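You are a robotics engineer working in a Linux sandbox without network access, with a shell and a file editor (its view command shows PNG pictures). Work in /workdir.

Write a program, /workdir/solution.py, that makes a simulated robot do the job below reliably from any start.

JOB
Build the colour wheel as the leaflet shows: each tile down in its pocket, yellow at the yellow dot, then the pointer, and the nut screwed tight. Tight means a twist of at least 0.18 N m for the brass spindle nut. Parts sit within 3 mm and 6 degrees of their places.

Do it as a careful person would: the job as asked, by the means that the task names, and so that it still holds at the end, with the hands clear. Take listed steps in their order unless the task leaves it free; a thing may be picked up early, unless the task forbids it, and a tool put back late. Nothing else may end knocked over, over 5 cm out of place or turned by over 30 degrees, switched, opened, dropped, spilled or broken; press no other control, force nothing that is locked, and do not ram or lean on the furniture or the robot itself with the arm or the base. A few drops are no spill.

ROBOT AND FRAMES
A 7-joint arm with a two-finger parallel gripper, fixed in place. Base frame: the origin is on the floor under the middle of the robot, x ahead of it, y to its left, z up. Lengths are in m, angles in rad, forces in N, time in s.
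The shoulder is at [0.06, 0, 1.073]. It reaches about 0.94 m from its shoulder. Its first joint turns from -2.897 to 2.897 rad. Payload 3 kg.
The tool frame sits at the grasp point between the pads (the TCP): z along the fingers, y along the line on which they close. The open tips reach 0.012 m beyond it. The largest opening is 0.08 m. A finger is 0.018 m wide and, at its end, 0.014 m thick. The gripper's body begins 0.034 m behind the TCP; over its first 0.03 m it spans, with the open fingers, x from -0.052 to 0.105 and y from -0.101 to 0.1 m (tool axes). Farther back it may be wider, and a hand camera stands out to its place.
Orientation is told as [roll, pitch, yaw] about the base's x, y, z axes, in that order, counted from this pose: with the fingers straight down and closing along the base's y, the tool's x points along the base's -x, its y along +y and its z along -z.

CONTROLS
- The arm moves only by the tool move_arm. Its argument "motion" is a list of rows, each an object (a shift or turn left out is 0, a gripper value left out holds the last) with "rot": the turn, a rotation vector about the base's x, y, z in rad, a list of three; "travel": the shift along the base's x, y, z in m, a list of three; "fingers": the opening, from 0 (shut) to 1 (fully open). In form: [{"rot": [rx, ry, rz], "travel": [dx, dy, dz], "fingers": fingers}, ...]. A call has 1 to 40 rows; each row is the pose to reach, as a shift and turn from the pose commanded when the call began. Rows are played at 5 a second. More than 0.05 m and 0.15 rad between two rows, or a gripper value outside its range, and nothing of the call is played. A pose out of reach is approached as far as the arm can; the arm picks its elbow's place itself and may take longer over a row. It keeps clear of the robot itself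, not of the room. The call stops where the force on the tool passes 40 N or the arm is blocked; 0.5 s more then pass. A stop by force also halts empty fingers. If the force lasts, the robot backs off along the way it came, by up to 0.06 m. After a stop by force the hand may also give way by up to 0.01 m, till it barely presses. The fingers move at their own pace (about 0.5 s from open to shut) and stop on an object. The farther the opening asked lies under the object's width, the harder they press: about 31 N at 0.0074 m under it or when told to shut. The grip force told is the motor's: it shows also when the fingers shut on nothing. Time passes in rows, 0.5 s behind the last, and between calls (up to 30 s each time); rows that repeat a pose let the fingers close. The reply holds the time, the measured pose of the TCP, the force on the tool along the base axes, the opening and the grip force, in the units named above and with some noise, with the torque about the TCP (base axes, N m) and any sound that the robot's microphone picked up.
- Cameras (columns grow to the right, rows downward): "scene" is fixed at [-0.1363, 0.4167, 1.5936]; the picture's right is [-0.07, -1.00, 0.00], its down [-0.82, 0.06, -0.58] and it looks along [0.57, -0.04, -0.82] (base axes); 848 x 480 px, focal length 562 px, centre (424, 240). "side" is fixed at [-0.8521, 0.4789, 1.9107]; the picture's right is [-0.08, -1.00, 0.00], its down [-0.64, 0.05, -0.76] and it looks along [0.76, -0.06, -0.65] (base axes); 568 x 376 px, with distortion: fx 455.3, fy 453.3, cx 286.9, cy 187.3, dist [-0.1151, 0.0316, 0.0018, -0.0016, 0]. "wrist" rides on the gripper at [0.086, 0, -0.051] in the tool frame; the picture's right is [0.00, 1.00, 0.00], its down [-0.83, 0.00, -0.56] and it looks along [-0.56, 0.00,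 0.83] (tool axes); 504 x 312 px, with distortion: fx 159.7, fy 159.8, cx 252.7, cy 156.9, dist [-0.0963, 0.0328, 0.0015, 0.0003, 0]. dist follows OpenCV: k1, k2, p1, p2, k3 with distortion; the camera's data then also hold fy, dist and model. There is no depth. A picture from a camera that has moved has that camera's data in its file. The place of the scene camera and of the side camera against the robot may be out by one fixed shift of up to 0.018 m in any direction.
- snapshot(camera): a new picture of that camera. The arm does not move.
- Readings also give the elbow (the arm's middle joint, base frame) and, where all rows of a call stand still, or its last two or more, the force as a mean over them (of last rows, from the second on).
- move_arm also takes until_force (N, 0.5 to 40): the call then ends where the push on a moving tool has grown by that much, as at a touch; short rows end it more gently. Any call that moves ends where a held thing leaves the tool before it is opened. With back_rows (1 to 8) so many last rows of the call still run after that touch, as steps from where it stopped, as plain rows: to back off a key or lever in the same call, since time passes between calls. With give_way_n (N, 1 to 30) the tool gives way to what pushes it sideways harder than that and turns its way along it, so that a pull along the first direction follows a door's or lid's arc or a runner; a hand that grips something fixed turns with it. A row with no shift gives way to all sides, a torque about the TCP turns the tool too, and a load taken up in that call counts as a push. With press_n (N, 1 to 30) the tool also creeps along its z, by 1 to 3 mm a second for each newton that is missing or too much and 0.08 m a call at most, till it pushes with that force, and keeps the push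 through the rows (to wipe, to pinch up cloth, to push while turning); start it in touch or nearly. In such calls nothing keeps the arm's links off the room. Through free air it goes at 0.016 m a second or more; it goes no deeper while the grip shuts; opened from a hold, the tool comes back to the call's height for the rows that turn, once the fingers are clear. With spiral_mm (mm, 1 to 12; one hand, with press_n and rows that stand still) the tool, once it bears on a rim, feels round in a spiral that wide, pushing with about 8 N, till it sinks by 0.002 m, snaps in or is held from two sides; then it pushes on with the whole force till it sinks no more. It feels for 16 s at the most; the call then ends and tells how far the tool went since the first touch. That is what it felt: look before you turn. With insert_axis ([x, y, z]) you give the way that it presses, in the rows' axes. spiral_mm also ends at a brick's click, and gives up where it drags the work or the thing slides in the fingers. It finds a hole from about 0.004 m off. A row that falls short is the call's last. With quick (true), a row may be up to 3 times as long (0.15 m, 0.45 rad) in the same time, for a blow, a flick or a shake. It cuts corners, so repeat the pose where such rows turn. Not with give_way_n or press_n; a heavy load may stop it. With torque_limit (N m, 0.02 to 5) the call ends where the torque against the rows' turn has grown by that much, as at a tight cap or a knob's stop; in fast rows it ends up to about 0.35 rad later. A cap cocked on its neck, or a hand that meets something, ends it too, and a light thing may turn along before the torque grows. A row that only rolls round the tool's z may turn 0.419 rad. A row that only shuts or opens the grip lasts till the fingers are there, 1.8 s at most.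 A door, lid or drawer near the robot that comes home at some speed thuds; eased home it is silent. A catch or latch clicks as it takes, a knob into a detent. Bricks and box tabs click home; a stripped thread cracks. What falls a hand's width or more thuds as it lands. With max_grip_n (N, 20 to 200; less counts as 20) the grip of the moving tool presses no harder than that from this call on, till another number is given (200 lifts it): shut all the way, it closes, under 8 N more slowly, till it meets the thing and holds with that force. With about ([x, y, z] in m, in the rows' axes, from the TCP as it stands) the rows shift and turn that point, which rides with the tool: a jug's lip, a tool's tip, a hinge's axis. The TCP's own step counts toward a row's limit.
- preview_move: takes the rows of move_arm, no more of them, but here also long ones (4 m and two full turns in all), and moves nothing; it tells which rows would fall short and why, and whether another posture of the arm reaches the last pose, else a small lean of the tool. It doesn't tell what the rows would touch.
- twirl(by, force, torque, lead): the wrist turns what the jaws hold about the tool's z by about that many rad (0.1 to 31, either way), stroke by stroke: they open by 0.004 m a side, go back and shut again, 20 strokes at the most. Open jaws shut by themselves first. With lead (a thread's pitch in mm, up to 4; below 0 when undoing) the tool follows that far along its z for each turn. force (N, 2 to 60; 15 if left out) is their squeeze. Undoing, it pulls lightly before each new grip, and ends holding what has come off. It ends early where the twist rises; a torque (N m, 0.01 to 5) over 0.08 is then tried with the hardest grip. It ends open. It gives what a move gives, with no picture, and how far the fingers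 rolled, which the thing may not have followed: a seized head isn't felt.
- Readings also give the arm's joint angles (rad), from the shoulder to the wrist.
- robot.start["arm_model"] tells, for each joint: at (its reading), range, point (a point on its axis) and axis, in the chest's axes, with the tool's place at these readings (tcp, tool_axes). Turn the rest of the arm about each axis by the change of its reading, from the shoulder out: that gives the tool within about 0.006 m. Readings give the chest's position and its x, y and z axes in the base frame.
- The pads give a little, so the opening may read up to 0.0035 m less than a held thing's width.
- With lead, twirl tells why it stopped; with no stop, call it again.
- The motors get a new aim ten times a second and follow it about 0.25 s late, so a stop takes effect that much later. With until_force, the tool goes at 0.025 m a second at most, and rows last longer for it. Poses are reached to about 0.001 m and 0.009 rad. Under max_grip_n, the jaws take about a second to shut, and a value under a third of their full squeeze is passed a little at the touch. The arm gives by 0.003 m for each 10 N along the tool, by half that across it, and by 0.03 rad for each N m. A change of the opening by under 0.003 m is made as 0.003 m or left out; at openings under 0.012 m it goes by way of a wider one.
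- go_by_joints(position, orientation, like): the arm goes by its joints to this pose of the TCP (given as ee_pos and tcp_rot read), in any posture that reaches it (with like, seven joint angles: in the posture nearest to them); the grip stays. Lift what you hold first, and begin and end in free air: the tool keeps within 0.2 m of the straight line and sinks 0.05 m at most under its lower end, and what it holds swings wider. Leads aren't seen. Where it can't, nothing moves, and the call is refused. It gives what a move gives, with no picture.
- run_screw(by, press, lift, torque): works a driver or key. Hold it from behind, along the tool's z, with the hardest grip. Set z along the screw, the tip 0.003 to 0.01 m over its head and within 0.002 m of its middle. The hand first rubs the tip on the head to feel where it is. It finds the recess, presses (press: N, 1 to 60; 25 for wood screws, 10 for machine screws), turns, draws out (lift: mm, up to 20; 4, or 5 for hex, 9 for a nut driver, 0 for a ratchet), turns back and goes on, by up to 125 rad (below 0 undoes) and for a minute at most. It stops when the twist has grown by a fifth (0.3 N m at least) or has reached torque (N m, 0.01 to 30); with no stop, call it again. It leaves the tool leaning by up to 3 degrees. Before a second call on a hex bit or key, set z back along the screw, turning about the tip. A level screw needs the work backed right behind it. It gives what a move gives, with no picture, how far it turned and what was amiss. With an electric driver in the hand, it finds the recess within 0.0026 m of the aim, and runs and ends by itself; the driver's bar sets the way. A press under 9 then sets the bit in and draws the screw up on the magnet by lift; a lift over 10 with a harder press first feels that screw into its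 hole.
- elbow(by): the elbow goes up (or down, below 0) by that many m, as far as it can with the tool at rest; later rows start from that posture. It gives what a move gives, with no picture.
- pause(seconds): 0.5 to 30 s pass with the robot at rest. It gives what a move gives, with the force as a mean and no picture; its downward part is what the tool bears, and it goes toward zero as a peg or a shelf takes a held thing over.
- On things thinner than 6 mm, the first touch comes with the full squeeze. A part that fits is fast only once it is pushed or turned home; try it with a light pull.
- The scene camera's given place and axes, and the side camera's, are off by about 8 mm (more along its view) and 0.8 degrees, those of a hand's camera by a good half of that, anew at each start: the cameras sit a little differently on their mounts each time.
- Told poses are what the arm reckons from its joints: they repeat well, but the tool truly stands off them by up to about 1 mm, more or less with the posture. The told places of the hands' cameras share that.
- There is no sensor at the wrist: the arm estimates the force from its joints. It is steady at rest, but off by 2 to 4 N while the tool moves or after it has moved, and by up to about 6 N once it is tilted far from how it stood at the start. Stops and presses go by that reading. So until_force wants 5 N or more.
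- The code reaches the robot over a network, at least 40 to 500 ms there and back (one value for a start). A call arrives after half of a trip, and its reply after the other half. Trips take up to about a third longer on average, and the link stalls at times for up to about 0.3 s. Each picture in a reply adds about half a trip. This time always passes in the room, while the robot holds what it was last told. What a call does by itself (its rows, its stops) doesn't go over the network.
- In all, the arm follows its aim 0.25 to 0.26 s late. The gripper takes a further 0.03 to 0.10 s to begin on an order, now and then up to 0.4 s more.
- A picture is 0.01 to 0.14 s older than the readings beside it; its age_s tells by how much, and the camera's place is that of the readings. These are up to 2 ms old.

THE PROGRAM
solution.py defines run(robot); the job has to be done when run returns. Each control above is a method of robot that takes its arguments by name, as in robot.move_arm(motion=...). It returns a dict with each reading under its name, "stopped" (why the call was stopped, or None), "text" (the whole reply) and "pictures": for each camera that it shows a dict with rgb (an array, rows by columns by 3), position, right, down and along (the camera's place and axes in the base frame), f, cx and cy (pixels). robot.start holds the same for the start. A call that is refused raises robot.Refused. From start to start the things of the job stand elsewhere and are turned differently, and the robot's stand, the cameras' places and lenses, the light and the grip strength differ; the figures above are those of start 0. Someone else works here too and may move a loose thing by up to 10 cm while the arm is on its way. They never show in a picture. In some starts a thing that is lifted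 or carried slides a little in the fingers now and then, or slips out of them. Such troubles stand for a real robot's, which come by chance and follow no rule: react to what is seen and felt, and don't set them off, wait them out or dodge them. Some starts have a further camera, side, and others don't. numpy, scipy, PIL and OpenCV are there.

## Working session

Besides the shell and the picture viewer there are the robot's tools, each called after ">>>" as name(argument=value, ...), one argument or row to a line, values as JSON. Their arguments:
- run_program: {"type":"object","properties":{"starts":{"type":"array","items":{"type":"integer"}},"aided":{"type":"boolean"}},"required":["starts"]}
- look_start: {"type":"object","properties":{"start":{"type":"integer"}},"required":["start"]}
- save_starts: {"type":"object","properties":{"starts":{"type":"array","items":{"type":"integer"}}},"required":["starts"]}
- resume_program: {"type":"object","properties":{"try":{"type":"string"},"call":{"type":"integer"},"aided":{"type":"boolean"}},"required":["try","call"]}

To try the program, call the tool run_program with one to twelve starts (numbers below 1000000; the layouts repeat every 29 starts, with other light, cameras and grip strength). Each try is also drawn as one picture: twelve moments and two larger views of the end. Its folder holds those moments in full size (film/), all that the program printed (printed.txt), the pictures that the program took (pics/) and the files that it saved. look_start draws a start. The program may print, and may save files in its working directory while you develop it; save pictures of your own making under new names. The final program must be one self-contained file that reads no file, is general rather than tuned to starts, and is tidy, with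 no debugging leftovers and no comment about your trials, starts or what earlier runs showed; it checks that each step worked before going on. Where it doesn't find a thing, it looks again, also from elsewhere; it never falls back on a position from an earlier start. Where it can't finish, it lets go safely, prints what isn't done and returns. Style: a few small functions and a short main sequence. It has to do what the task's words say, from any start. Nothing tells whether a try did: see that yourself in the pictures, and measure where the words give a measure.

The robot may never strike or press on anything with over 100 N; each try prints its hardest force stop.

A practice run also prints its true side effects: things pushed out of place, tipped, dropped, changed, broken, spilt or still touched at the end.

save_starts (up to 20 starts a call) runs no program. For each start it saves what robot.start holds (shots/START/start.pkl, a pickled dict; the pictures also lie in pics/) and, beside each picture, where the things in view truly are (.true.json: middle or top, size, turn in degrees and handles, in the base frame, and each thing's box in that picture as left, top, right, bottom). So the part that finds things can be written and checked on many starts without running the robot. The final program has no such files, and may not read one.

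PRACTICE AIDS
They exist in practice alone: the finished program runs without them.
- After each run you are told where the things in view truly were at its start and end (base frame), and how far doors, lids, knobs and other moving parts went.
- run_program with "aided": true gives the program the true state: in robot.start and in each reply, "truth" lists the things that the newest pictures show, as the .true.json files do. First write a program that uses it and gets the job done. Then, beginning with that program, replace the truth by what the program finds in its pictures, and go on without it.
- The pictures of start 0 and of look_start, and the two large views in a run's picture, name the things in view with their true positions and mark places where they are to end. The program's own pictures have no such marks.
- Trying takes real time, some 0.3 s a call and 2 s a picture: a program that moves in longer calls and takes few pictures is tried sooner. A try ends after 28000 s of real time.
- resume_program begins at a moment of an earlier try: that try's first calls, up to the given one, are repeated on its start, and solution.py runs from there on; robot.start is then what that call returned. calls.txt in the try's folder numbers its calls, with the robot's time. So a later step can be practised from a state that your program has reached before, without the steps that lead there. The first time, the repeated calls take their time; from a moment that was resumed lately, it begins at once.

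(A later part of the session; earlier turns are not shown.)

```bash
cd /workdir && cat src/d_bench.py
```

```text
# ---------------------------------------------------------------- the bench, and finding things on it

SURVEY_HEIGHT = 0.34
PIN_HEIGHT = 0.1
BERTH = 6 * MM  # the room that the hand leaves to things that are not of the kit
LYING = [3 * MM, 3 * MM, 0, 0, 0, 0.1]  # the slack of a thing that lies flat at a known height
TRAY_SLACK, MOUNT_SLACK = [0.01, 0.01, 0.01, 0, 0, 0.05], [5 * MM] * 3 + [0.01] * 3
ANYHOW = [4 * MM, 4 * MM, 6 * MM, 0.12, 0.12, 0.12]
SPINDLE = np.array([[x, y, z] for x, y in polygon(4 * MM, 8) for z in np.linspace(SPINDLE_SHOULDER, SPINDLE_TOP, 4)])
TRAY_BODY = Shape("tray", [Prism(polygon(TRAY_RADIUS), 0, TRAY_TOP - 1 * MM), *tray_shape([]).solids], None, None)


class Bench:
    """What is known of the bench: the tray, the parts, and whatever else stands there."""

    def __init__(self):
        self.parts, self.tray, self.height = parts_list(), None, BENCH_HEIGHT
        self.others = np.zeros((0, 3))  # points on things that are not of the kit
        self.pins = np.zeros((0, 3))  # where low things could carry pins that are too thin to be seen
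        self.area = np.zeros((0, 2))  # places that are known to be on the bench
        self.held = self.grip = None  # the part in the hand, and its pose in the tool frame
        self.grip_is_sure = False
        self.jaws_middle = 0.0  # where the hand camera sees it, along the tool's y

    def under(self, pose):
        return frame(*pose[:2, 3], self.height)

    def lies_flat(self, part):
        return abs(part.pose[2, 3] - self.height) < 0.1 * MM and tilt(part.pose) < 0.1 * DEG

    def is_stray(self, part):
        return part.lost or not self.lies_flat(part)

    def open_pockets(self):
        covered = [p for p in self.lying() if distance(p.pose, self.tray @ p.seat) < 10 * MM]
        return [(p.shape.kind, heading(p.seat)) for p in self.parts if p.shape.kind in POCKETS and p not in covered]

    def tray_model(self):
        return tray_shape(self.open_pockets())

    def seat(self, part):
        part.pose, part.lost, part.seated = self.tray @ part.seat, False, True

    def move_tray(self, pose):
        self.tray = pose
        for part in self.parts:
            if part.seated:
                part.pose = pose @ part.seat

    def loose(self):
        return [p for p in self.parts if not p.seated and p is not self.held]

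    def lying(self, but=None):
        return [p for p in self.parts if p.pose is not None and p not in (but, self.held)]

    def blockers(self, near, but=None):
        """The shapes and poses of the parts that may hide things near a pose."""
        return [(p.shape, p.pose) for p in self.lying(but) if distance(p.pose, near) < 0.15]

    def obstacles(self, but=None, berth=BERTH):
        """Points to keep clear of, with the berth that each needs as a fourth column."""
        groups = [(self.others[self.others[:, 2] > self.height + LOW_THING], berth)]
        groups += [(apply(p.pose, p.shape.corners()), 1.5 * MM) for p in self.lying(but)]
        if but is not None and not self.lies_flat(but):  # the fingers may have to go down between other things
            near = self.blockers(but.pose, but) + [(self.tray_model(), self.tray)]
            edges = np.vstack([apply(pose, shape.edges[:, :3]) for shape, pose in near])
            groups += [(edges[np.linalg.norm(edges - but.pose[:3, 3], axis=1) < 75 * MM], 0.5 * MM)]
        if self.tray is not None:
            top = rim(polygon(TRAY_RADIUS, 60), TRAY_TOP, spacing=1)[:, :3]
            groups += [(apply(self.tray, top), 1.5 * MM), (apply(self.tray, SPINDLE), 4 * MM)]
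        return np.vstack([np.c_[points, np.full(len(points), room)] for points, room in groups])


def survey(arm, bench, centre):
    """Takes two rows of pictures from high above the kit: one on the near side, one on the far side."""
    angle, out, z = bearing(centre), radius(centre), bench.height + SURVEY_HEIGHT
    sweep, rows = np.linspace(0.39, -0.39, 7) / out, []
    for stances in ([polar_stance(angle + a, out - 0.09, z, 0.5, 0) for a in sweep],
                    [polar_stance(angle - 0.85 * a, out + 0.06, z, 0.75, np.pi) for a in sweep]):
        rows.append([])
        for stance in stances:
            travel(arm, bench, stance, 0)
            rows[-1].append(arm.look())
    return rows


def look_around(arm, bench, spot):
    """Pictures of a spot from three sides, from as near as the hand can safely get."""
    obstacles, angle, views = bench.obstacles(), bearing(spot), []
    for wind in sorted((-1.2, 0.9, 3.0), key=lambda w: abs(angle + w - arm.aim[5])):
        for back, height in itertools.product(np.arange(0.01, 0.2, 0.02), (0.14, 0.17, 0.2)):
            stance = polar_stance(angle, radius(spot) - back, bench.height + height, 0, wind)
            if reachable(stance) and leeway(stance, obstacles, MAX_OPENING).min() > 12 * MM:
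                travel(arm, bench, stance, MAX_OPENING)
                views.append(arm.look())
                break
    if not views:
        raise Trouble("the hand camera cannot be brought to look there")
    return views


def sight_tray(robot, bench, attempt):
    """Roughly where the tray is, as a fixed camera sees it."""
    cameras = [name for name in ("scene", "side") if name in robot.start["pictures"]]
    camera = cameras[attempt % len(cameras)]
    view = View(robot.snapshot(camera=camera)["pictures"][camera])
    pose, score = match(bench.tray_model(), [view], frame(0.3, 0, bench.height), 0.7, 3 * MM, step=10 * DEG)[0]
    if score < 0.3 or not 0.3 < radius(pose[:, 3]) < 0.8:
        raise Trouble(f"the {camera} camera does not show the tray")
    return pose


def calibrate(shape, pose, near_views, high_views):
    """Fits the tray and the hand camera's mount together, and corrects the views. Returns the pose and the mount."""
    views, best = near_views + high_views, (0, None, None)
    for guess in sorted(itertools.product(np.arange(-2, 3) * 7 * MM, repeat=3), key=np.linalg.norm):
        for view in near_views:
            view.remount(frame(*guess))
        fitted, agreement = fit(shape, pose, near_views, TRAY_SLACK, (8, 6, 4, 3, 2), mount_slack=MOUNT_SLACK)
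        best = max(best, (agreement, fitted, views[0].mount), key=lambda trial: trial[0])
        if agreement > 0.93:
            break
    if best[0] < 0.75:
        raise Trouble("the tray could not be measured")
    for view in views:
        view.remount(best[2])
    return fit(shape, best[1], views, TRAY_SLACK, mount_slack=MOUNT_SLACK)[0], views[0].mount


def measure_tray(arm, bench, rough, high_views):
    """Measures the tray from four sides, and turns its x axis to the yellow dot. Returns the new pictures."""
    shape = bench.tray_model()
    pose = match(shape, high_views, bench.under(rough), 0.1, step=3 * DEG)[0][0]
    angle, out, views = bearing(pose[:, 3]), radius(pose[:, 3]), []
    arm.go(polar_stance(angle, out - 0.05, arm.aim[2], 0.45, np.pi))
    for short, height, pitch, wind in ((0.05, 0.19, 0.45, np.pi), (0.03, 0.16, 0, 1.5),
                                       (0.02, 0.16, 0.4, 0), (0.03, 0.16, 0, -1.5)):
        arm.go(polar_stance(angle, out - short, bench.height + height, pitch, wind))
        views.append(arm.look())
    pose, arm.mount = calibrate(shape, pose, views, high_views)
    dot = rim(polygon(6 * MM, 12), POCKET_FLOOR)[:, :3] + [33 * MM, 0, 0]
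    hues = np.array([colour_at(views, shape, pose @ frame(yaw=k * 120 * DEG), dot)[0] for k in range(3)])
    wanted = [COLOURS[colour][0] for colour in ("yellow", "blue", "red")]
    errors = [abs(wrap(np.roll(hues, -k) - wanted, 360)).max() for k in range(3)]
    if min(errors) > 35:
        raise Trouble("the tray's dots could not be read")
    bench.tray, bench.height = pose @ frame(yaw=np.argmin(errors) * 120 * DEG), pose[2, 3]
    return views


def track_tray(bench, views, in_hand=()):
    """Measures the loose tray again. The views are made to agree on it, as their errors differ with the posture."""
    shape, start, slack = bench.tray_model(), bench.tray, [2 * MM, 2 * MM, 1 * MM, 0, 0, 0.02]
    blockers = [(s, pose) for s, pose in [*bench.blockers(start), *in_hand] if s.kind != "ring" or bench.open_pockets()]
    for _ in range(2):
        fits = [fit(shape, start @ frame(yaw=yaw * DEG), views, slack, blockers=blockers) for yaw in range(-12, 13, 3)]
        pose = max(fits, key=lambda fitted: fitted[1] - 0.4 * abs(wrap(heading(fitted[0]) - heading(start))))[0]
        singles = [fit(shape, pose, [view], slack, (2, 1.5, 1.2), blockers) for view in views]
        if np.median([agreement for _, agreement in singles]) > 0.55:
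            for view, (single, _) in zip(views, singles):
                view.remount(inverse(view.told) @ pose @ inverse(single) @ view.pose)
            return bench.move_tray(pose)
        found = match(shape, views, bench.under(bench.tray), 0.12, step=3 * DEG)[0][0]
        turn = wrap(heading(found) - heading(start), 120 * DEG) if bench.open_pockets() else 0
        start = bench.under(found) @ frame(yaw=heading(start) + turn)
    raise Trouble("the tray is not to be seen where it was")


def hue_spread(part):
    """By how many degrees a part's hue may vary. The warm colours lie closer together than the others."""
    return 14 if abs(wrap(part.hue - WOOD_HUE, 360)) < 55 else 20


def colour_error(part, colour):
    """How far a colour is from a part's; over 1 it is not that part's."""
    hue, saturation, value = colour
    if part.hue is None:
        return (saturation * value / 0.25) ** 2
    return (0.7 * wrap(hue - part.hue, 360) / hue_spread(part)) ** 2 + (saturation < 0.15)


@dataclass
class Sighting:
    kind: str
    pose: np.ndarray
    quality: float
    colour: np.ndarray


def sightings(bench, shape, views, near, half, count):
    """The likely places of a shape that lies flat on the bench."""
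    found = []
    for pose, score in match(shape, views, bench.under(near), half, count=count):
        if score > 0.25 and distance(pose, bench.tray) > TRAY_RADIUS:
            pose, agreement = fit(shape, pose, views, LYING, blockers=[(TRAY_BODY, bench.tray)])
            if agreement > 0.62:
                found.append(Sighting(shape.kind, pose, score * agreement, body_colour(views, shape, pose)))
    return found


def mismatch(part, seen):
    """How badly a sighting suits a part; at 1 it is not that part."""
    return min(1, 0.6 * colour_error(part, seen.colour) + 1.15 * (1 - seen.quality) + (seen.kind != part.shape.kind))


def identify(bench, sets_of_views, near, half, least_quality=0.25):
    """Looks for the lost parts on a square of the bench, and notes where they lie."""
    lost, known, found = [p for p in bench.loose() if p.lost], [p for p in bench.loose() if not p.lost], []
    for _, (first, *rest) in itertools.groupby(bench.loose(), lambda p: p.shape.kind):
        for views in sets_of_views:
            found += sightings(bench, first.shape, views, near, half, len(rest) + 7)
    found = [s for s in found if s.quality > least_quality and all(distance(s.pose, p.pose) > 15 * MM for p in known)
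             and all(s.quality >= other.quality or distance(s.pose, other.pose) > 25 * MM for other in found)]
    costs = np.array([[mismatch(part, seen) for seen in found] for part in lost]).reshape(len(lost), len(found))
    for i, j in zip(*linear_sum_assignment(costs)):
        if costs[i, j] < 1:
            if lost[i].pose is None and found[j].kind in POCKETS:
                lost[i].hue = found[j].colour[0]
            lost[i].pose, lost[i].lost = found[j].pose, False


def is_sunk(bench, shape, pose):
    """Whether a thing at this pose would reach into the bench or the tray's bottom."""
    corners = apply(pose, shape.corners())
    over_tray = np.linalg.norm(corners[:, :2] - bench.tray[:2, 3], axis=1) < TRAY_RADIUS - 4 * MM
    return (corners[:, 2] < bench.height + over_tray * POCKET_FLOOR - 3 * MM).any()


def can_rest(bench, part, pose):
    """Whether a part at this pose would neither be sunk in other things nor hang in the air."""
    things = np.vstack([bench.pins, *(apply(other.pose, other.shape.corners()) for other in bench.lying(part))])
    tops = things[np.linalg.norm(things[:, :2] - pose[:2, 3], axis=1) < 70 * MM, 2]
    ground = bench.height + TRAY_TOP * (distance(pose, bench.tray) < TRAY_RADIUS)
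    return (apply(pose, part.shape.corners())[:, 2].min() < np.r_[tops, ground].max() + 5 * MM
            and not is_sunk(bench, part.shape, pose)
            and all(np.linalg.norm(other.pose[:3, 3] - pose[:3, 3]) > 8 * MM for other in bench.lying(part)))


def likeness(bench, part, view):
    """How much each pixel looks like a part, from 0 to 1. Known parts of a like colour count as undecided."""
    hue, saturation, _ = cv2.split(cv2.cvtColor(view.rgb.astype(np.float32) / 255, cv2.COLOR_RGB2HSV))
    palest, spread = 0.35 if abs(part.hue - WOOD_HUE) < 20 else 0.15, hue_spread(part)
    alike = np.exp(-(wrap(hue - part.hue, 360) / spread) ** 2) * np.clip((saturation - palest) / 0.2, 0, 1)
    for other in bench.lying(part):
        if other.hue is not None and abs(wrap(other.hue - part.hue, 360)) < 1.8 * spread:
            alike[cv2.dilate(silhouette(view, other.shape, other.pose), None) > 0] *= 0.45
    return np.where(view.shows(np.dstack(np.indices(alike.shape)[::-1])), alike, 0.4)


def colour_spots(views, images, centre, count=3):
    """The places near a pose at which the views agree best on the likeness in their images."""
    grid = np.array([square_grid(centre, 0.18, 4 * MM, z) for z in np.arange(12, 70, 6) * MM])
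    score = np.mean([[sample(image, view.project(level)) for level in grid] for view, image in zip(views, images)], 0)
    score = gaussian_filter(score ** 3, (0.5, 2.5, 2.5), mode="nearest")
    for _ in range(count):
        spot = grid.reshape(-1, 3)[score.argmax()]
        score[np.linalg.norm(grid[..., :2] - spot[:2], axis=-1) < 35 * MM] = 0
        yield spot


def guesses_by_colour(bench, part, views):
    """Lists of poses, turned any way, at which a part's silhouettes cover its colour and little else."""
    images, random = [likeness(bench, part, view) for view in views], np.random.default_rng(part.attempts)
    gains, body = [np.float32(image - 0.4) for image in images], part.shape.solids[0]
    from_middle = frame(z=-(body.low + body.high) / 2)

    def cover(middle):
        masks = [silhouette(view, part.shape, middle @ from_middle) for view in views]
        return sum(cv2.mean(gain, mask)[0] * cv2.countNonZero(mask) for gain, mask in zip(gains, masks))

    def climb(middle, spreads):
        best = cover(middle), middle
        for spread in spreads:
            trial = best[1] @ frame(*random.normal(0, spread, 6) * [3 * MM, 3 * MM, 3 * MM, 0.15, 0.15, 0.15])
            best = max(best, (cover(trial), trial), key=lambda scored: scored[0])
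        return best

    for spot in colour_spots(views, images, bench.under(part.pose)):
        middles = [frame(*spot, *turn) for turn in Rotation.random(600, random).as_euler("xyz")]
        for spreads, kept in (((), 60), ([1] * 25, 20), (np.linspace(0.8, 0.15, 90), 16)):
            ranked = sorted((climb(middle @ frame(roll=flip), spreads) for middle in middles for flip in (0, np.pi)),
                            key=lambda scored: -scored[0])[:kept]
            middles = [middle for _, middle in ranked]
        yield [middle @ from_middle for score, middle in ranked if score > 0.88 * ranked[0][0]]


def guesses_by_edges(bench, part, views):
    """Lists of leaning poses near its last one at which a part's outline matches a picture."""
    leans = [(0, 0)] + [(lean * DEG, k * 2 * np.pi / count) for lean, count in ((13, 6), (26, 12)) for k in range(count)]
    planes = [bench.under(part.pose) @ frame(z=z, pitch=lean, yaw=way)
              for z in np.arange(-12, 90, 20) * MM for lean, way in leans]
    for view in views:
        found = [(score, pose) for plane in planes for pose, score in match(part.shape, [view], plane, 0.12, count=3)
                 if not is_sunk(bench, part.shape, frame(z=15 * MM) @ pose)
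                 and colour_error(part, body_colour([view], part.shape, pose)) < 0.5]
        best = sorted(found, key=lambda scored: -scored[0])[:20]
        yield [fit(part.shape, pose, [view], ANYHOW, (4, 3, 2))[0] for _, pose in best]


def find_askew(bench, part, views):
    """Looks near its last place for a part that leans, is overturned or lies on other things. Returns its pose or None."""
    shape, blockers, best = part.shape, bench.blockers(part.pose, part) + [(TRAY_BODY, bench.tray)], (0.62, None)
    method, reach = (guesses_by_edges, 8) if part.hue is None else (guesses_by_colour, 4)
    for guesses in method(bench, part, views):
        for guess in guesses:
            pose, agreement = fit(shape, guess, views, ANYHOW, (reach, 4, 3, 2, 1.5, 1.2), blockers)
            agreement += 0.03 * pose[2, 2]  # upside down, it has fewer edges that could disagree
            if colour_error(part, body_colour(views, shape, pose)) > 0.5:
                agreement -= 0.15 if shape.kind == "nut" else 1  # brass mirrors the colours round it
            if agreement > best[0] and can_rest(bench, part, pose):
                best = agreement, pose
        if best[0] > 0.7:
            break
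    return best[1]


def possible_pins(bench, cell=6 * MM):
    """Points high over the broad, low things that are not of the kit."""
    tall = bench.others[bench.others[:, 2] > bench.height + LOW_THING, :2]
    places = np.unique((bench.others[:, :2] / cell).round(), axis=0) * cell
    places = places[cKDTree(tall).query(places)[0] > 40 * MM]
    places = places[cKDTree(places).query_ball_point(places, 20 * MM, return_length=True) > 17]
    return np.c_[places, np.full(len(places), bench.height + PIN_HEIGHT)]


def take_stock(bench, rows, more_views=()):
    """Notes from a survey where the loose parts lie and what else stands in the arm's way."""
    identify(bench, [[*rows[0], *rows[1], *more_views]], bench.tray, 0.6)
    if any(part.lost for part in bench.loose()):  # it may be hidden from most sides
        identify(bench, [pair for row in rows for pair in zip(row, row[1:])], bench.tray, 0.6, least_quality=0.6)
    places = np.array([p.pose[:2, 3] for p in bench.lying()] + list(bench.tray[:2, 3] + polygon(TRAY_RADIUS - 20 * MM, 36)))
    bench.area = np.r_[bench.area, places]
    points = standing_things(rows, bench.height)
    of_the_kit = (cKDTree(places).query(points[:, :2])[0] < 45 * MM) & (points[:, 2] < bench.height + LOW_THING)
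    of_the_kit |= np.linalg.norm(points[:, :2] - bench.tray[:2, 3], axis=1) < TRAY_RADIUS
    bench.others = np.unique(np.r_[bench.others, shell(points[~of_the_kit], bench.height)].round(6), axis=0)
    bench.pins = possible_pins(bench)


def explore(arm, bench):
    """Finds the tray, the parts, and what else stands on the bench."""
    for attempt in range(4):
        try:
            rough = sight_tray(arm.robot, bench, attempt)
            rows = survey(arm, bench, rough[:, 3])
            return take_stock(bench, rows, measure_tray(arm, bench, rough, rows[0] + rows[1]))
        except Trouble as trouble:
            print(f"{trouble}; looking again")
    raise Trouble("the tray was not found")
```

```bash
cd /workdir && cat src/e_plan.py
```

```text
# ---------------------------------------------------------------- planning

PICK_HOVER, PLACE_HOVER = 60 * MM, 40 * MM
CARRY_HEIGHT = 40 * MM  # a part that slips out this low over the bench hardly ever tumbles
SHIFTS, PITCHES, MOST_LEAN = (0, -28 * MM, 28 * MM), np.arange(-35, 51, 5) * DEG, 60 * DEG
PLAY, RELEASE_GAP = 24 * MM, 10 * MM  # by how much the fingers open to take hold, and to let go
MAP_EXCESS = 18 * MM  # by how much other things may look larger in the survey than they are
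EMPTY = 7 * MM  # fingers that shut further than this hold nothing


@dataclass
class Grasp:
    """How a part is taken by its knob, or what serves as one."""
    shape: Shape
    yaw: float  # of the tool against the part
    pitch: float  # the tool's lean about the closing line
    shift: float  # along that line
    play: float
    rise: float  # by how much the fingers hold higher than usual

    def widths(self):
        """The least and the most to which the fingers should shut."""
        return self.shape.grip_width - 2 * MM, self.shape.grip_width + 6 * MM

    def opening(self):
        return min(MAX_OPENING, self.shape.grip_width + self.play + 1.6 * abs(self.shift))

    def tool(self, shut=False):
        """The tool in the part's frame. A leaning tool holds with the corners of its tips."""
        lean = np.sin(self.pitch)
        offset = frame(min(10 * MM * lean, 7.5 * MM), 0 if shut else self.shift,
                       self.shape.grip_height + self.rise + 3 * MM * abs(lean))
        return frame(yaw=self.yaw) @ offset @ frame(pitch=self.pitch) @ FINGERS_DOWN


@dataclass
class Pinch(Grasp):
    """How a part is taken across its whole body, however it lies. Its yaw and pitch count from the base frame."""
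    pose: np.ndarray

    def sides(self):
        across = apply(frame(yaw=-self.yaw) @ self.pose, self.shape.corners())[:, 1]
        return across.min(), across.max()

    def widths(self):
        return EMPTY, np.ptp(self.sides()) + 3 * MM

    def opening(self):
        return np.ptp(self.sides()) + self.play

    def tool(self, shut=False):
        lying = frame(yaw=-self.yaw) @ self.pose
        x, _, z = apply(lying, self.shape.solids[0].corners.mean(0))
        return inverse(lying) @ frame(x, np.mean(self.sides()), z, 0, self.pitch) @ FINGERS_DOWN @ frame(z=-self.rise)


def lean_and_skew(grip):
    """How far a part's axis is turned about the closing line, and how much it points along that line."""
    return wrap(np.arctan2(grip[0, 2], -grip[2, 2]) - np.pi / 2) + np.pi / 2, abs(grip[1, 2])


def can_be_righted(grip):
    """Whether leaning the hand would stand a part up far enough to fall upright."""
    lean, skew = lean_and_skew(grip)
    return lean < MOST_LEAN + 75 * DEG and skew < 0.5


def leeway(stance, obstacles, opening, load=None):
    """By how much the robot clears the berth of each obstacle point near it."""
    near = obstacles[np.linalg.norm(obstacles[:, :2] - stance[:2], axis=1) < 0.4]
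    return np.r_[gaps(stance, near, opening, load) - near[:, 3], 1]


def hazard(bench, obstacles, stance, opening):
    """How cramped it is to come down to a stance; infinite where it cannot be done."""
    if not reachable(stance) or lowest(stance) < bench.height + 4 * MM:
        return np.inf
    room = np.min([leeway(raised(stance, by), obstacles, opening) for by in (0, PICK_HOVER / 2, PICK_HOVER)], 0)
    if room.min() <= 0:
        return np.inf
    pins = bench.pins[np.linalg.norm(bench.pins[:, :2] - stance[:2], axis=1) < 0.25]
    others = gaps(stance, bench.others[np.linalg.norm(bench.others[:, :2] - stance[:2], axis=1) < 0.25], opening)
    return (0.1 * np.exp(-gaps(stance, pins, opening).clip(0) / (4 * MM)).sum()
            + 0.5 * np.log1p(np.exp(-others / (12 * MM)).sum()) - 600 * others.min(initial=0)
            + 1.5 * np.log1p(np.exp(-room / (5 * MM)).sum()))


def shuts_freely(bench, obstacles, stance, grasp):
    """Whether the fingers stay over the bench and meet nothing else as they shut on a part."""
    fingers = apply(tool_pose(stance), box_corners(finger_boxes(grasp.opening())))
    sweep = np.arange(np.mean(grasp.widths()), grasp.opening(), 24 * MM)
    return fingers[:, 2].min() > bench.height + 1 * MM and all(leeway(stance, obstacles, w).min() > 0 for w in sweep)


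def grasps(shape, pitches=(0,), shifts=SHIFTS, play=PLAY, rises=(0,)):
    yaws = np.linspace(0, 2 * np.pi, 48 if any(pitches) else shape.flats or 36, endpoint=False)
    return [Grasp(shape, *choice) for choice in itertools.product(yaws, pitches, shifts, [play], rises)]


def pinches(shape, pose, play=16 * MM, rises=(0, 5 * MM), most_skew=0.2):
    choices = itertools.product(np.arange(48) * 7.5 * DEG, np.arange(-50, 31, 10) * DEG, [0], [play], rises)
    every = (Pinch(shape, *choice, pose) for choice in choices)
    return [pinch for pinch in every if lean_and_skew(inverse(pinch.tool()))[1] <= most_skew]


def pick_options(bench, part, pose, candidates, berth=BERTH):
    """The grasps by which a part at this pose can be picked up, each with its cost, the best first."""
    obstacles, options = bench.obstacles(part, berth), []
    for grasp in candidates:
        stance = stance_of(pose @ grasp.tool())
        cost = hazard(bench, obstacles, stance, grasp.opening()) if grasp.opening() <= MAX_OPENING else np.inf
        if np.isfinite(cost) and shuts_freely(bench, obstacles, stance, grasp):
            lean, skew = lean_and_skew(grip := inverse(grasp.tool()))
            cost += 3 * np.exp(-links(tool_pose(stance))[2] / (10 * MM))
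            cost += max(2 * lean, -5 * lean, 8 * (lean - 1)) if can_be_righted(grip) else 20 + 5 * abs(grasp.pitch)
            cost += 100 * abs(grasp.shift) + 400 * abs(grasp.rise) + 5 * abs(stance[3]) + 8 * skew
            cost += 4 if isinstance(grasp, Pinch) else 4 * np.sin(part.shape.flats * grasp.yaw / 2) ** 2
            cost += sum(1.5 * np.exp(-(wrap(grasp.yaw - yaw) / 0.4) ** 2) for yaw in part.tried)
            options.append((cost, grasp))
    return sorted(options, key=lambda option: option[0])


def direct_grasp(bench, part, pose):
    """The best upright grasp that takes a part from this pose to its seat, or None."""
    obstacles, best = bench.obstacles(part), (np.inf, None)
    for cost, grasp in pick_options(bench, part, pose, grasps(part.shape)):
        if cost < best[0]:
            start, end = (stance_of(p @ grasp.tool(shut=True)) for p in (pose, bench.tray @ part.seat))
            cost += hazard(bench, obstacles, end, part.shape.grip_width + RELEASE_GAP) + 0.3 * abs(end[5] - start[5])
            cost += 0.3 * abs(end[5] - bearing(end) - np.mean(WIND_RANGE))
            best = min(best, (cost, grasp), key=lambda option: option[0])
    return best[1]


def any_grasp(bench, part):
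    """The best grasp that only has to fetch a part from where it lies, or None."""
    shape = part.shape
    if bench.lies_flat(part):
        tiers = [grasps(shape), grasps(shape, PITCHES)]
    else:
        pitches = tilt(part.pose) + np.arange(-50, 31, 10) * DEG
        pitches = pitches[(pitches > -35 * DEG) & (pitches < (90 if shape.kind in POCKETS else 50) * DEG)]
        pitches = np.r_[pitches, -pitches[pitches > 0].clip(0, 35 * DEG)]
        rises = np.array([0, 5, 10]) * MM
        tiers = [grasps(shape, pitches, [0], 16 * MM) + pinches(shape, part.pose),
                 grasps(shape, pitches, [0], 8 * MM, rises[:2]) + pinches(shape, part.pose, 8 * MM, rises, 1)]
    for candidates, berth in [*((tier, BERTH) for tier in tiers), (tiers[-1], -MAP_EXCESS)]:
        if options := pick_options(bench, part, part.pose, candidates, berth):
            return options[0][1]


def lying_over(bench, part):
    """The parts that would be in the way if this one were lifted."""
    local = inverse(part.pose)
    below = apply(local, part.pose[:3, 3] - 10 * UP)
    return [other for other in bench.lying(part) if distance(other.pose, part.pose) < 0.1 and any(
        solid.hides(apply(local @ other.pose @ frame(z=-6 * MM), other.shape.edges[:, :3]), below, -2 * MM).any()
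        for solid in part.shape.solids)]


def fits_to_seat(bench):
    """Whether the held part can be seated as it is held."""
    part = bench.held
    stance = stance_of(bench.tray @ part.seat @ inverse(bench.grip))
    return (bench.grip_is_sure and abs(stance[3:5]).max() < 5 * DEG and reachable(stance)
            and leeway(stance, bench.obstacles(), part.shape.grip_width + RELEASE_GAP).min() > -1.5 * MM)


def release_grip(shape, grip):
    """The grip as if the part lay flat where it is let go. An overturned one is stood up as far as the hand can lean."""
    lean, skew = lean_and_skew(grip)
    if lean < MOST_LEAN and skew < 0.05 and apply(inverse(grip), box_corners(HAND_BOXES))[:, 2].min() > 4 * MM:
        return grip
    flat = inverse(frame(pitch=np.clip(lean, -MOST_LEAN / 2, MOST_LEAN) * can_be_righted(grip)) @ FINGERS_DOWN)
    hand = apply(inverse(flat), box_corners(HAND_BOXES)) - 10 * MM * UP
    fingers = apply(inverse(flat), box_corners(finger_boxes(0))) - 1 * MM * UP
    return flat @ frame(z=np.r_[apply(inverse(flat) @ grip, shape.corners()), hand, fingers][:, 2].min())


def bench_spots(bench, spacing):
    """A grid of places on the bench, among the parts."""
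    grid = square_grid(bench.under(bench.tray), 0.6, spacing).reshape(-1, 3)
    return grid[Delaunay(bench.area).find_simplex(grid[:, :2]) >= 0]


def free_spot(bench, grip, tool, opening):
    """A pose on the bench where the held part can be let go in this grip, and from which it can be taken further."""
    part, lying = bench.held, inverse(grip) @ bench.grip
    obstacles, size = bench.obstacles(part), np.hypot(*part.shape.corners()[:, :2].T).max()
    spots = bench_spots(bench, 20 * MM)
    spots = spots[cKDTree(np.r_[obstacles[:, :2], bench.others[:, :2]]).query(spots[:, :2])[0] > size + 12 * MM]
    spots = [s for s in spots if np.linalg.norm(s - bench.tray[:3, 3]) > TRAY_RADIUS and radius(s) < 0.77]
    righting = [] if can_be_righted(bench.grip) else [
        pinch for pinch in pinches(part.shape, lying) if can_be_righted(inverse(pinch.tool()))]
    for turn in (0, 0.4, -0.4, 0.8, -0.8, 1.6, -1.6, 2.4, -2.4, 3.1):
        for spot in sorted(spots, key=lambda s: np.linalg.norm(s - tool[:3, 3]))[:40]:
            pose = frame(*spot, yaw=heading(tool @ grip) + bearing(spot) - bearing(tool[:, 3]) + turn)
            if hazard(bench, obstacles, stance_of(pose @ inverse(grip)), opening + RELEASE_GAP) < 4 and (
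                    len(pick_options(bench, part, pose @ lying, righting)) > 6 if righting
                    else direct_grasp(bench, part, pose)):
                return pose
    raise Trouble(f"there is no free spot for the {part.name}")


def routes(bench, start, goal):
    """Ways between two stances, the low and short ones first. Those with a stop turn the hand there."""
    stops = [] if bench.tray is None else sorted(
        bench_spots(bench, 50 * MM)[:, :2], key=lambda s: np.linalg.norm(s - start[:2]) + np.linalg.norm(s - goal[:2]))
    for z in sorted({max(start[2], goal[2], bench.height + h) for h in (0.088, 0.13, 0.2, SURVEY_HEIGHT)}):
        up, over = raised(start, z - start[2]), raised(goal, z - goal[2])
        yield [start, up, over, goal]
        for stop in stops:
            yield [start, up, np.r_[stop, up[2:]], np.r_[stop, over[2:]], over, goal]


def sagging(bench, start, goal, obstacles, opening):
    """The path between two stances, lowered where there is room so that the held part would not fall far."""
    obstacles = np.r_[obstacles, np.c_[bench.others, np.full(len(bench.others), BERTH)]]
    path, load = between(start, goal, 24 * MM), (bench.held.shape, bench.grip)

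    def room(stance):
        height = apply(tool_pose(stance) @ bench.grip, bench.held.shape.corners())[:, 2].min() - bench.height
        sags = np.linspace(0, max(0, height - CARRY_HEIGHT), 1 + int(height / (12 * MM)))
        clear = itertools.takewhile(lambda s: leeway(raised(stance, -s), obstacles, opening, load).min() > 7 * MM, sags)
        return max(clear, default=0)

    halves = [room(stance) for stance in np.linspace(start, goal, 2 * len(path) + 1)[1:]]
    sags = np.array([0, *(min(halves[2 * i:2 * i + 3]) for i in range(len(path) - 1)), 0])
    ramps = 25 * MM * abs(np.subtract.outer(np.arange(len(sags)), np.arange(len(sags))))
    return path - np.outer((sags + ramps).min(1)[1:], np.eye(6)[2])


def travel(arm, bench, goal, opening=None):
    """Brings the tool to a stance by a way that is clear. Only near its ends may the way be cramped."""
    pins = [np.c_[bench.pins - drop * UP, np.full(len(bench.pins), 1 * MM)] for drop in (0, 15 * MM, 30 * MM)]
    obstacles, width = np.vstack([bench.obstacles(), *pins]), max(arm.opening, opening or 0)
    load = bench.held and (bench.held.shape, bench.grip)
    ends = [(s[:2], leeway(s, obstacles, width, load).min() - 1 * MM) for s in (arm.aim, goal)]

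    def is_clear(stance, widening):
        needed = min(7 * MM, *(room + widening * np.linalg.norm(stance[:2] - end) for end, room in ends))
        return links(tool_pose(stance))[2] > 0 and leeway(stance, obstacles, width, load).min() > needed

    for widening, route in itertools.product((0.2, 0.02), routes(bench, arm.aim, goal)):
        stops = [s for s, later in zip(route[1:], route[2:])
                 if min(abs(s - later).max(), abs(s - arm.aim).max()) > 4 * MM] + [goal]
        stances = np.vstack([between(a, b, 12 * MM) for a, b in zip([arm.aim] + stops, stops)])
        if all(is_clear(stance, widening) for stance in [*stances[::5], *stances]):
            for stance in stops:
                is_carry = load and np.linalg.norm(stance[:2] - arm.aim[:2]) > 60 * MM
                path = sagging(bench, arm.aim, stance, obstacles, width) if is_carry else None
                arm.go(stance, opening, path=path, gently=leeway(stance, obstacles, width, load).min() < 0)
            return
    raise Trouble("there is no clear way for the arm")
```

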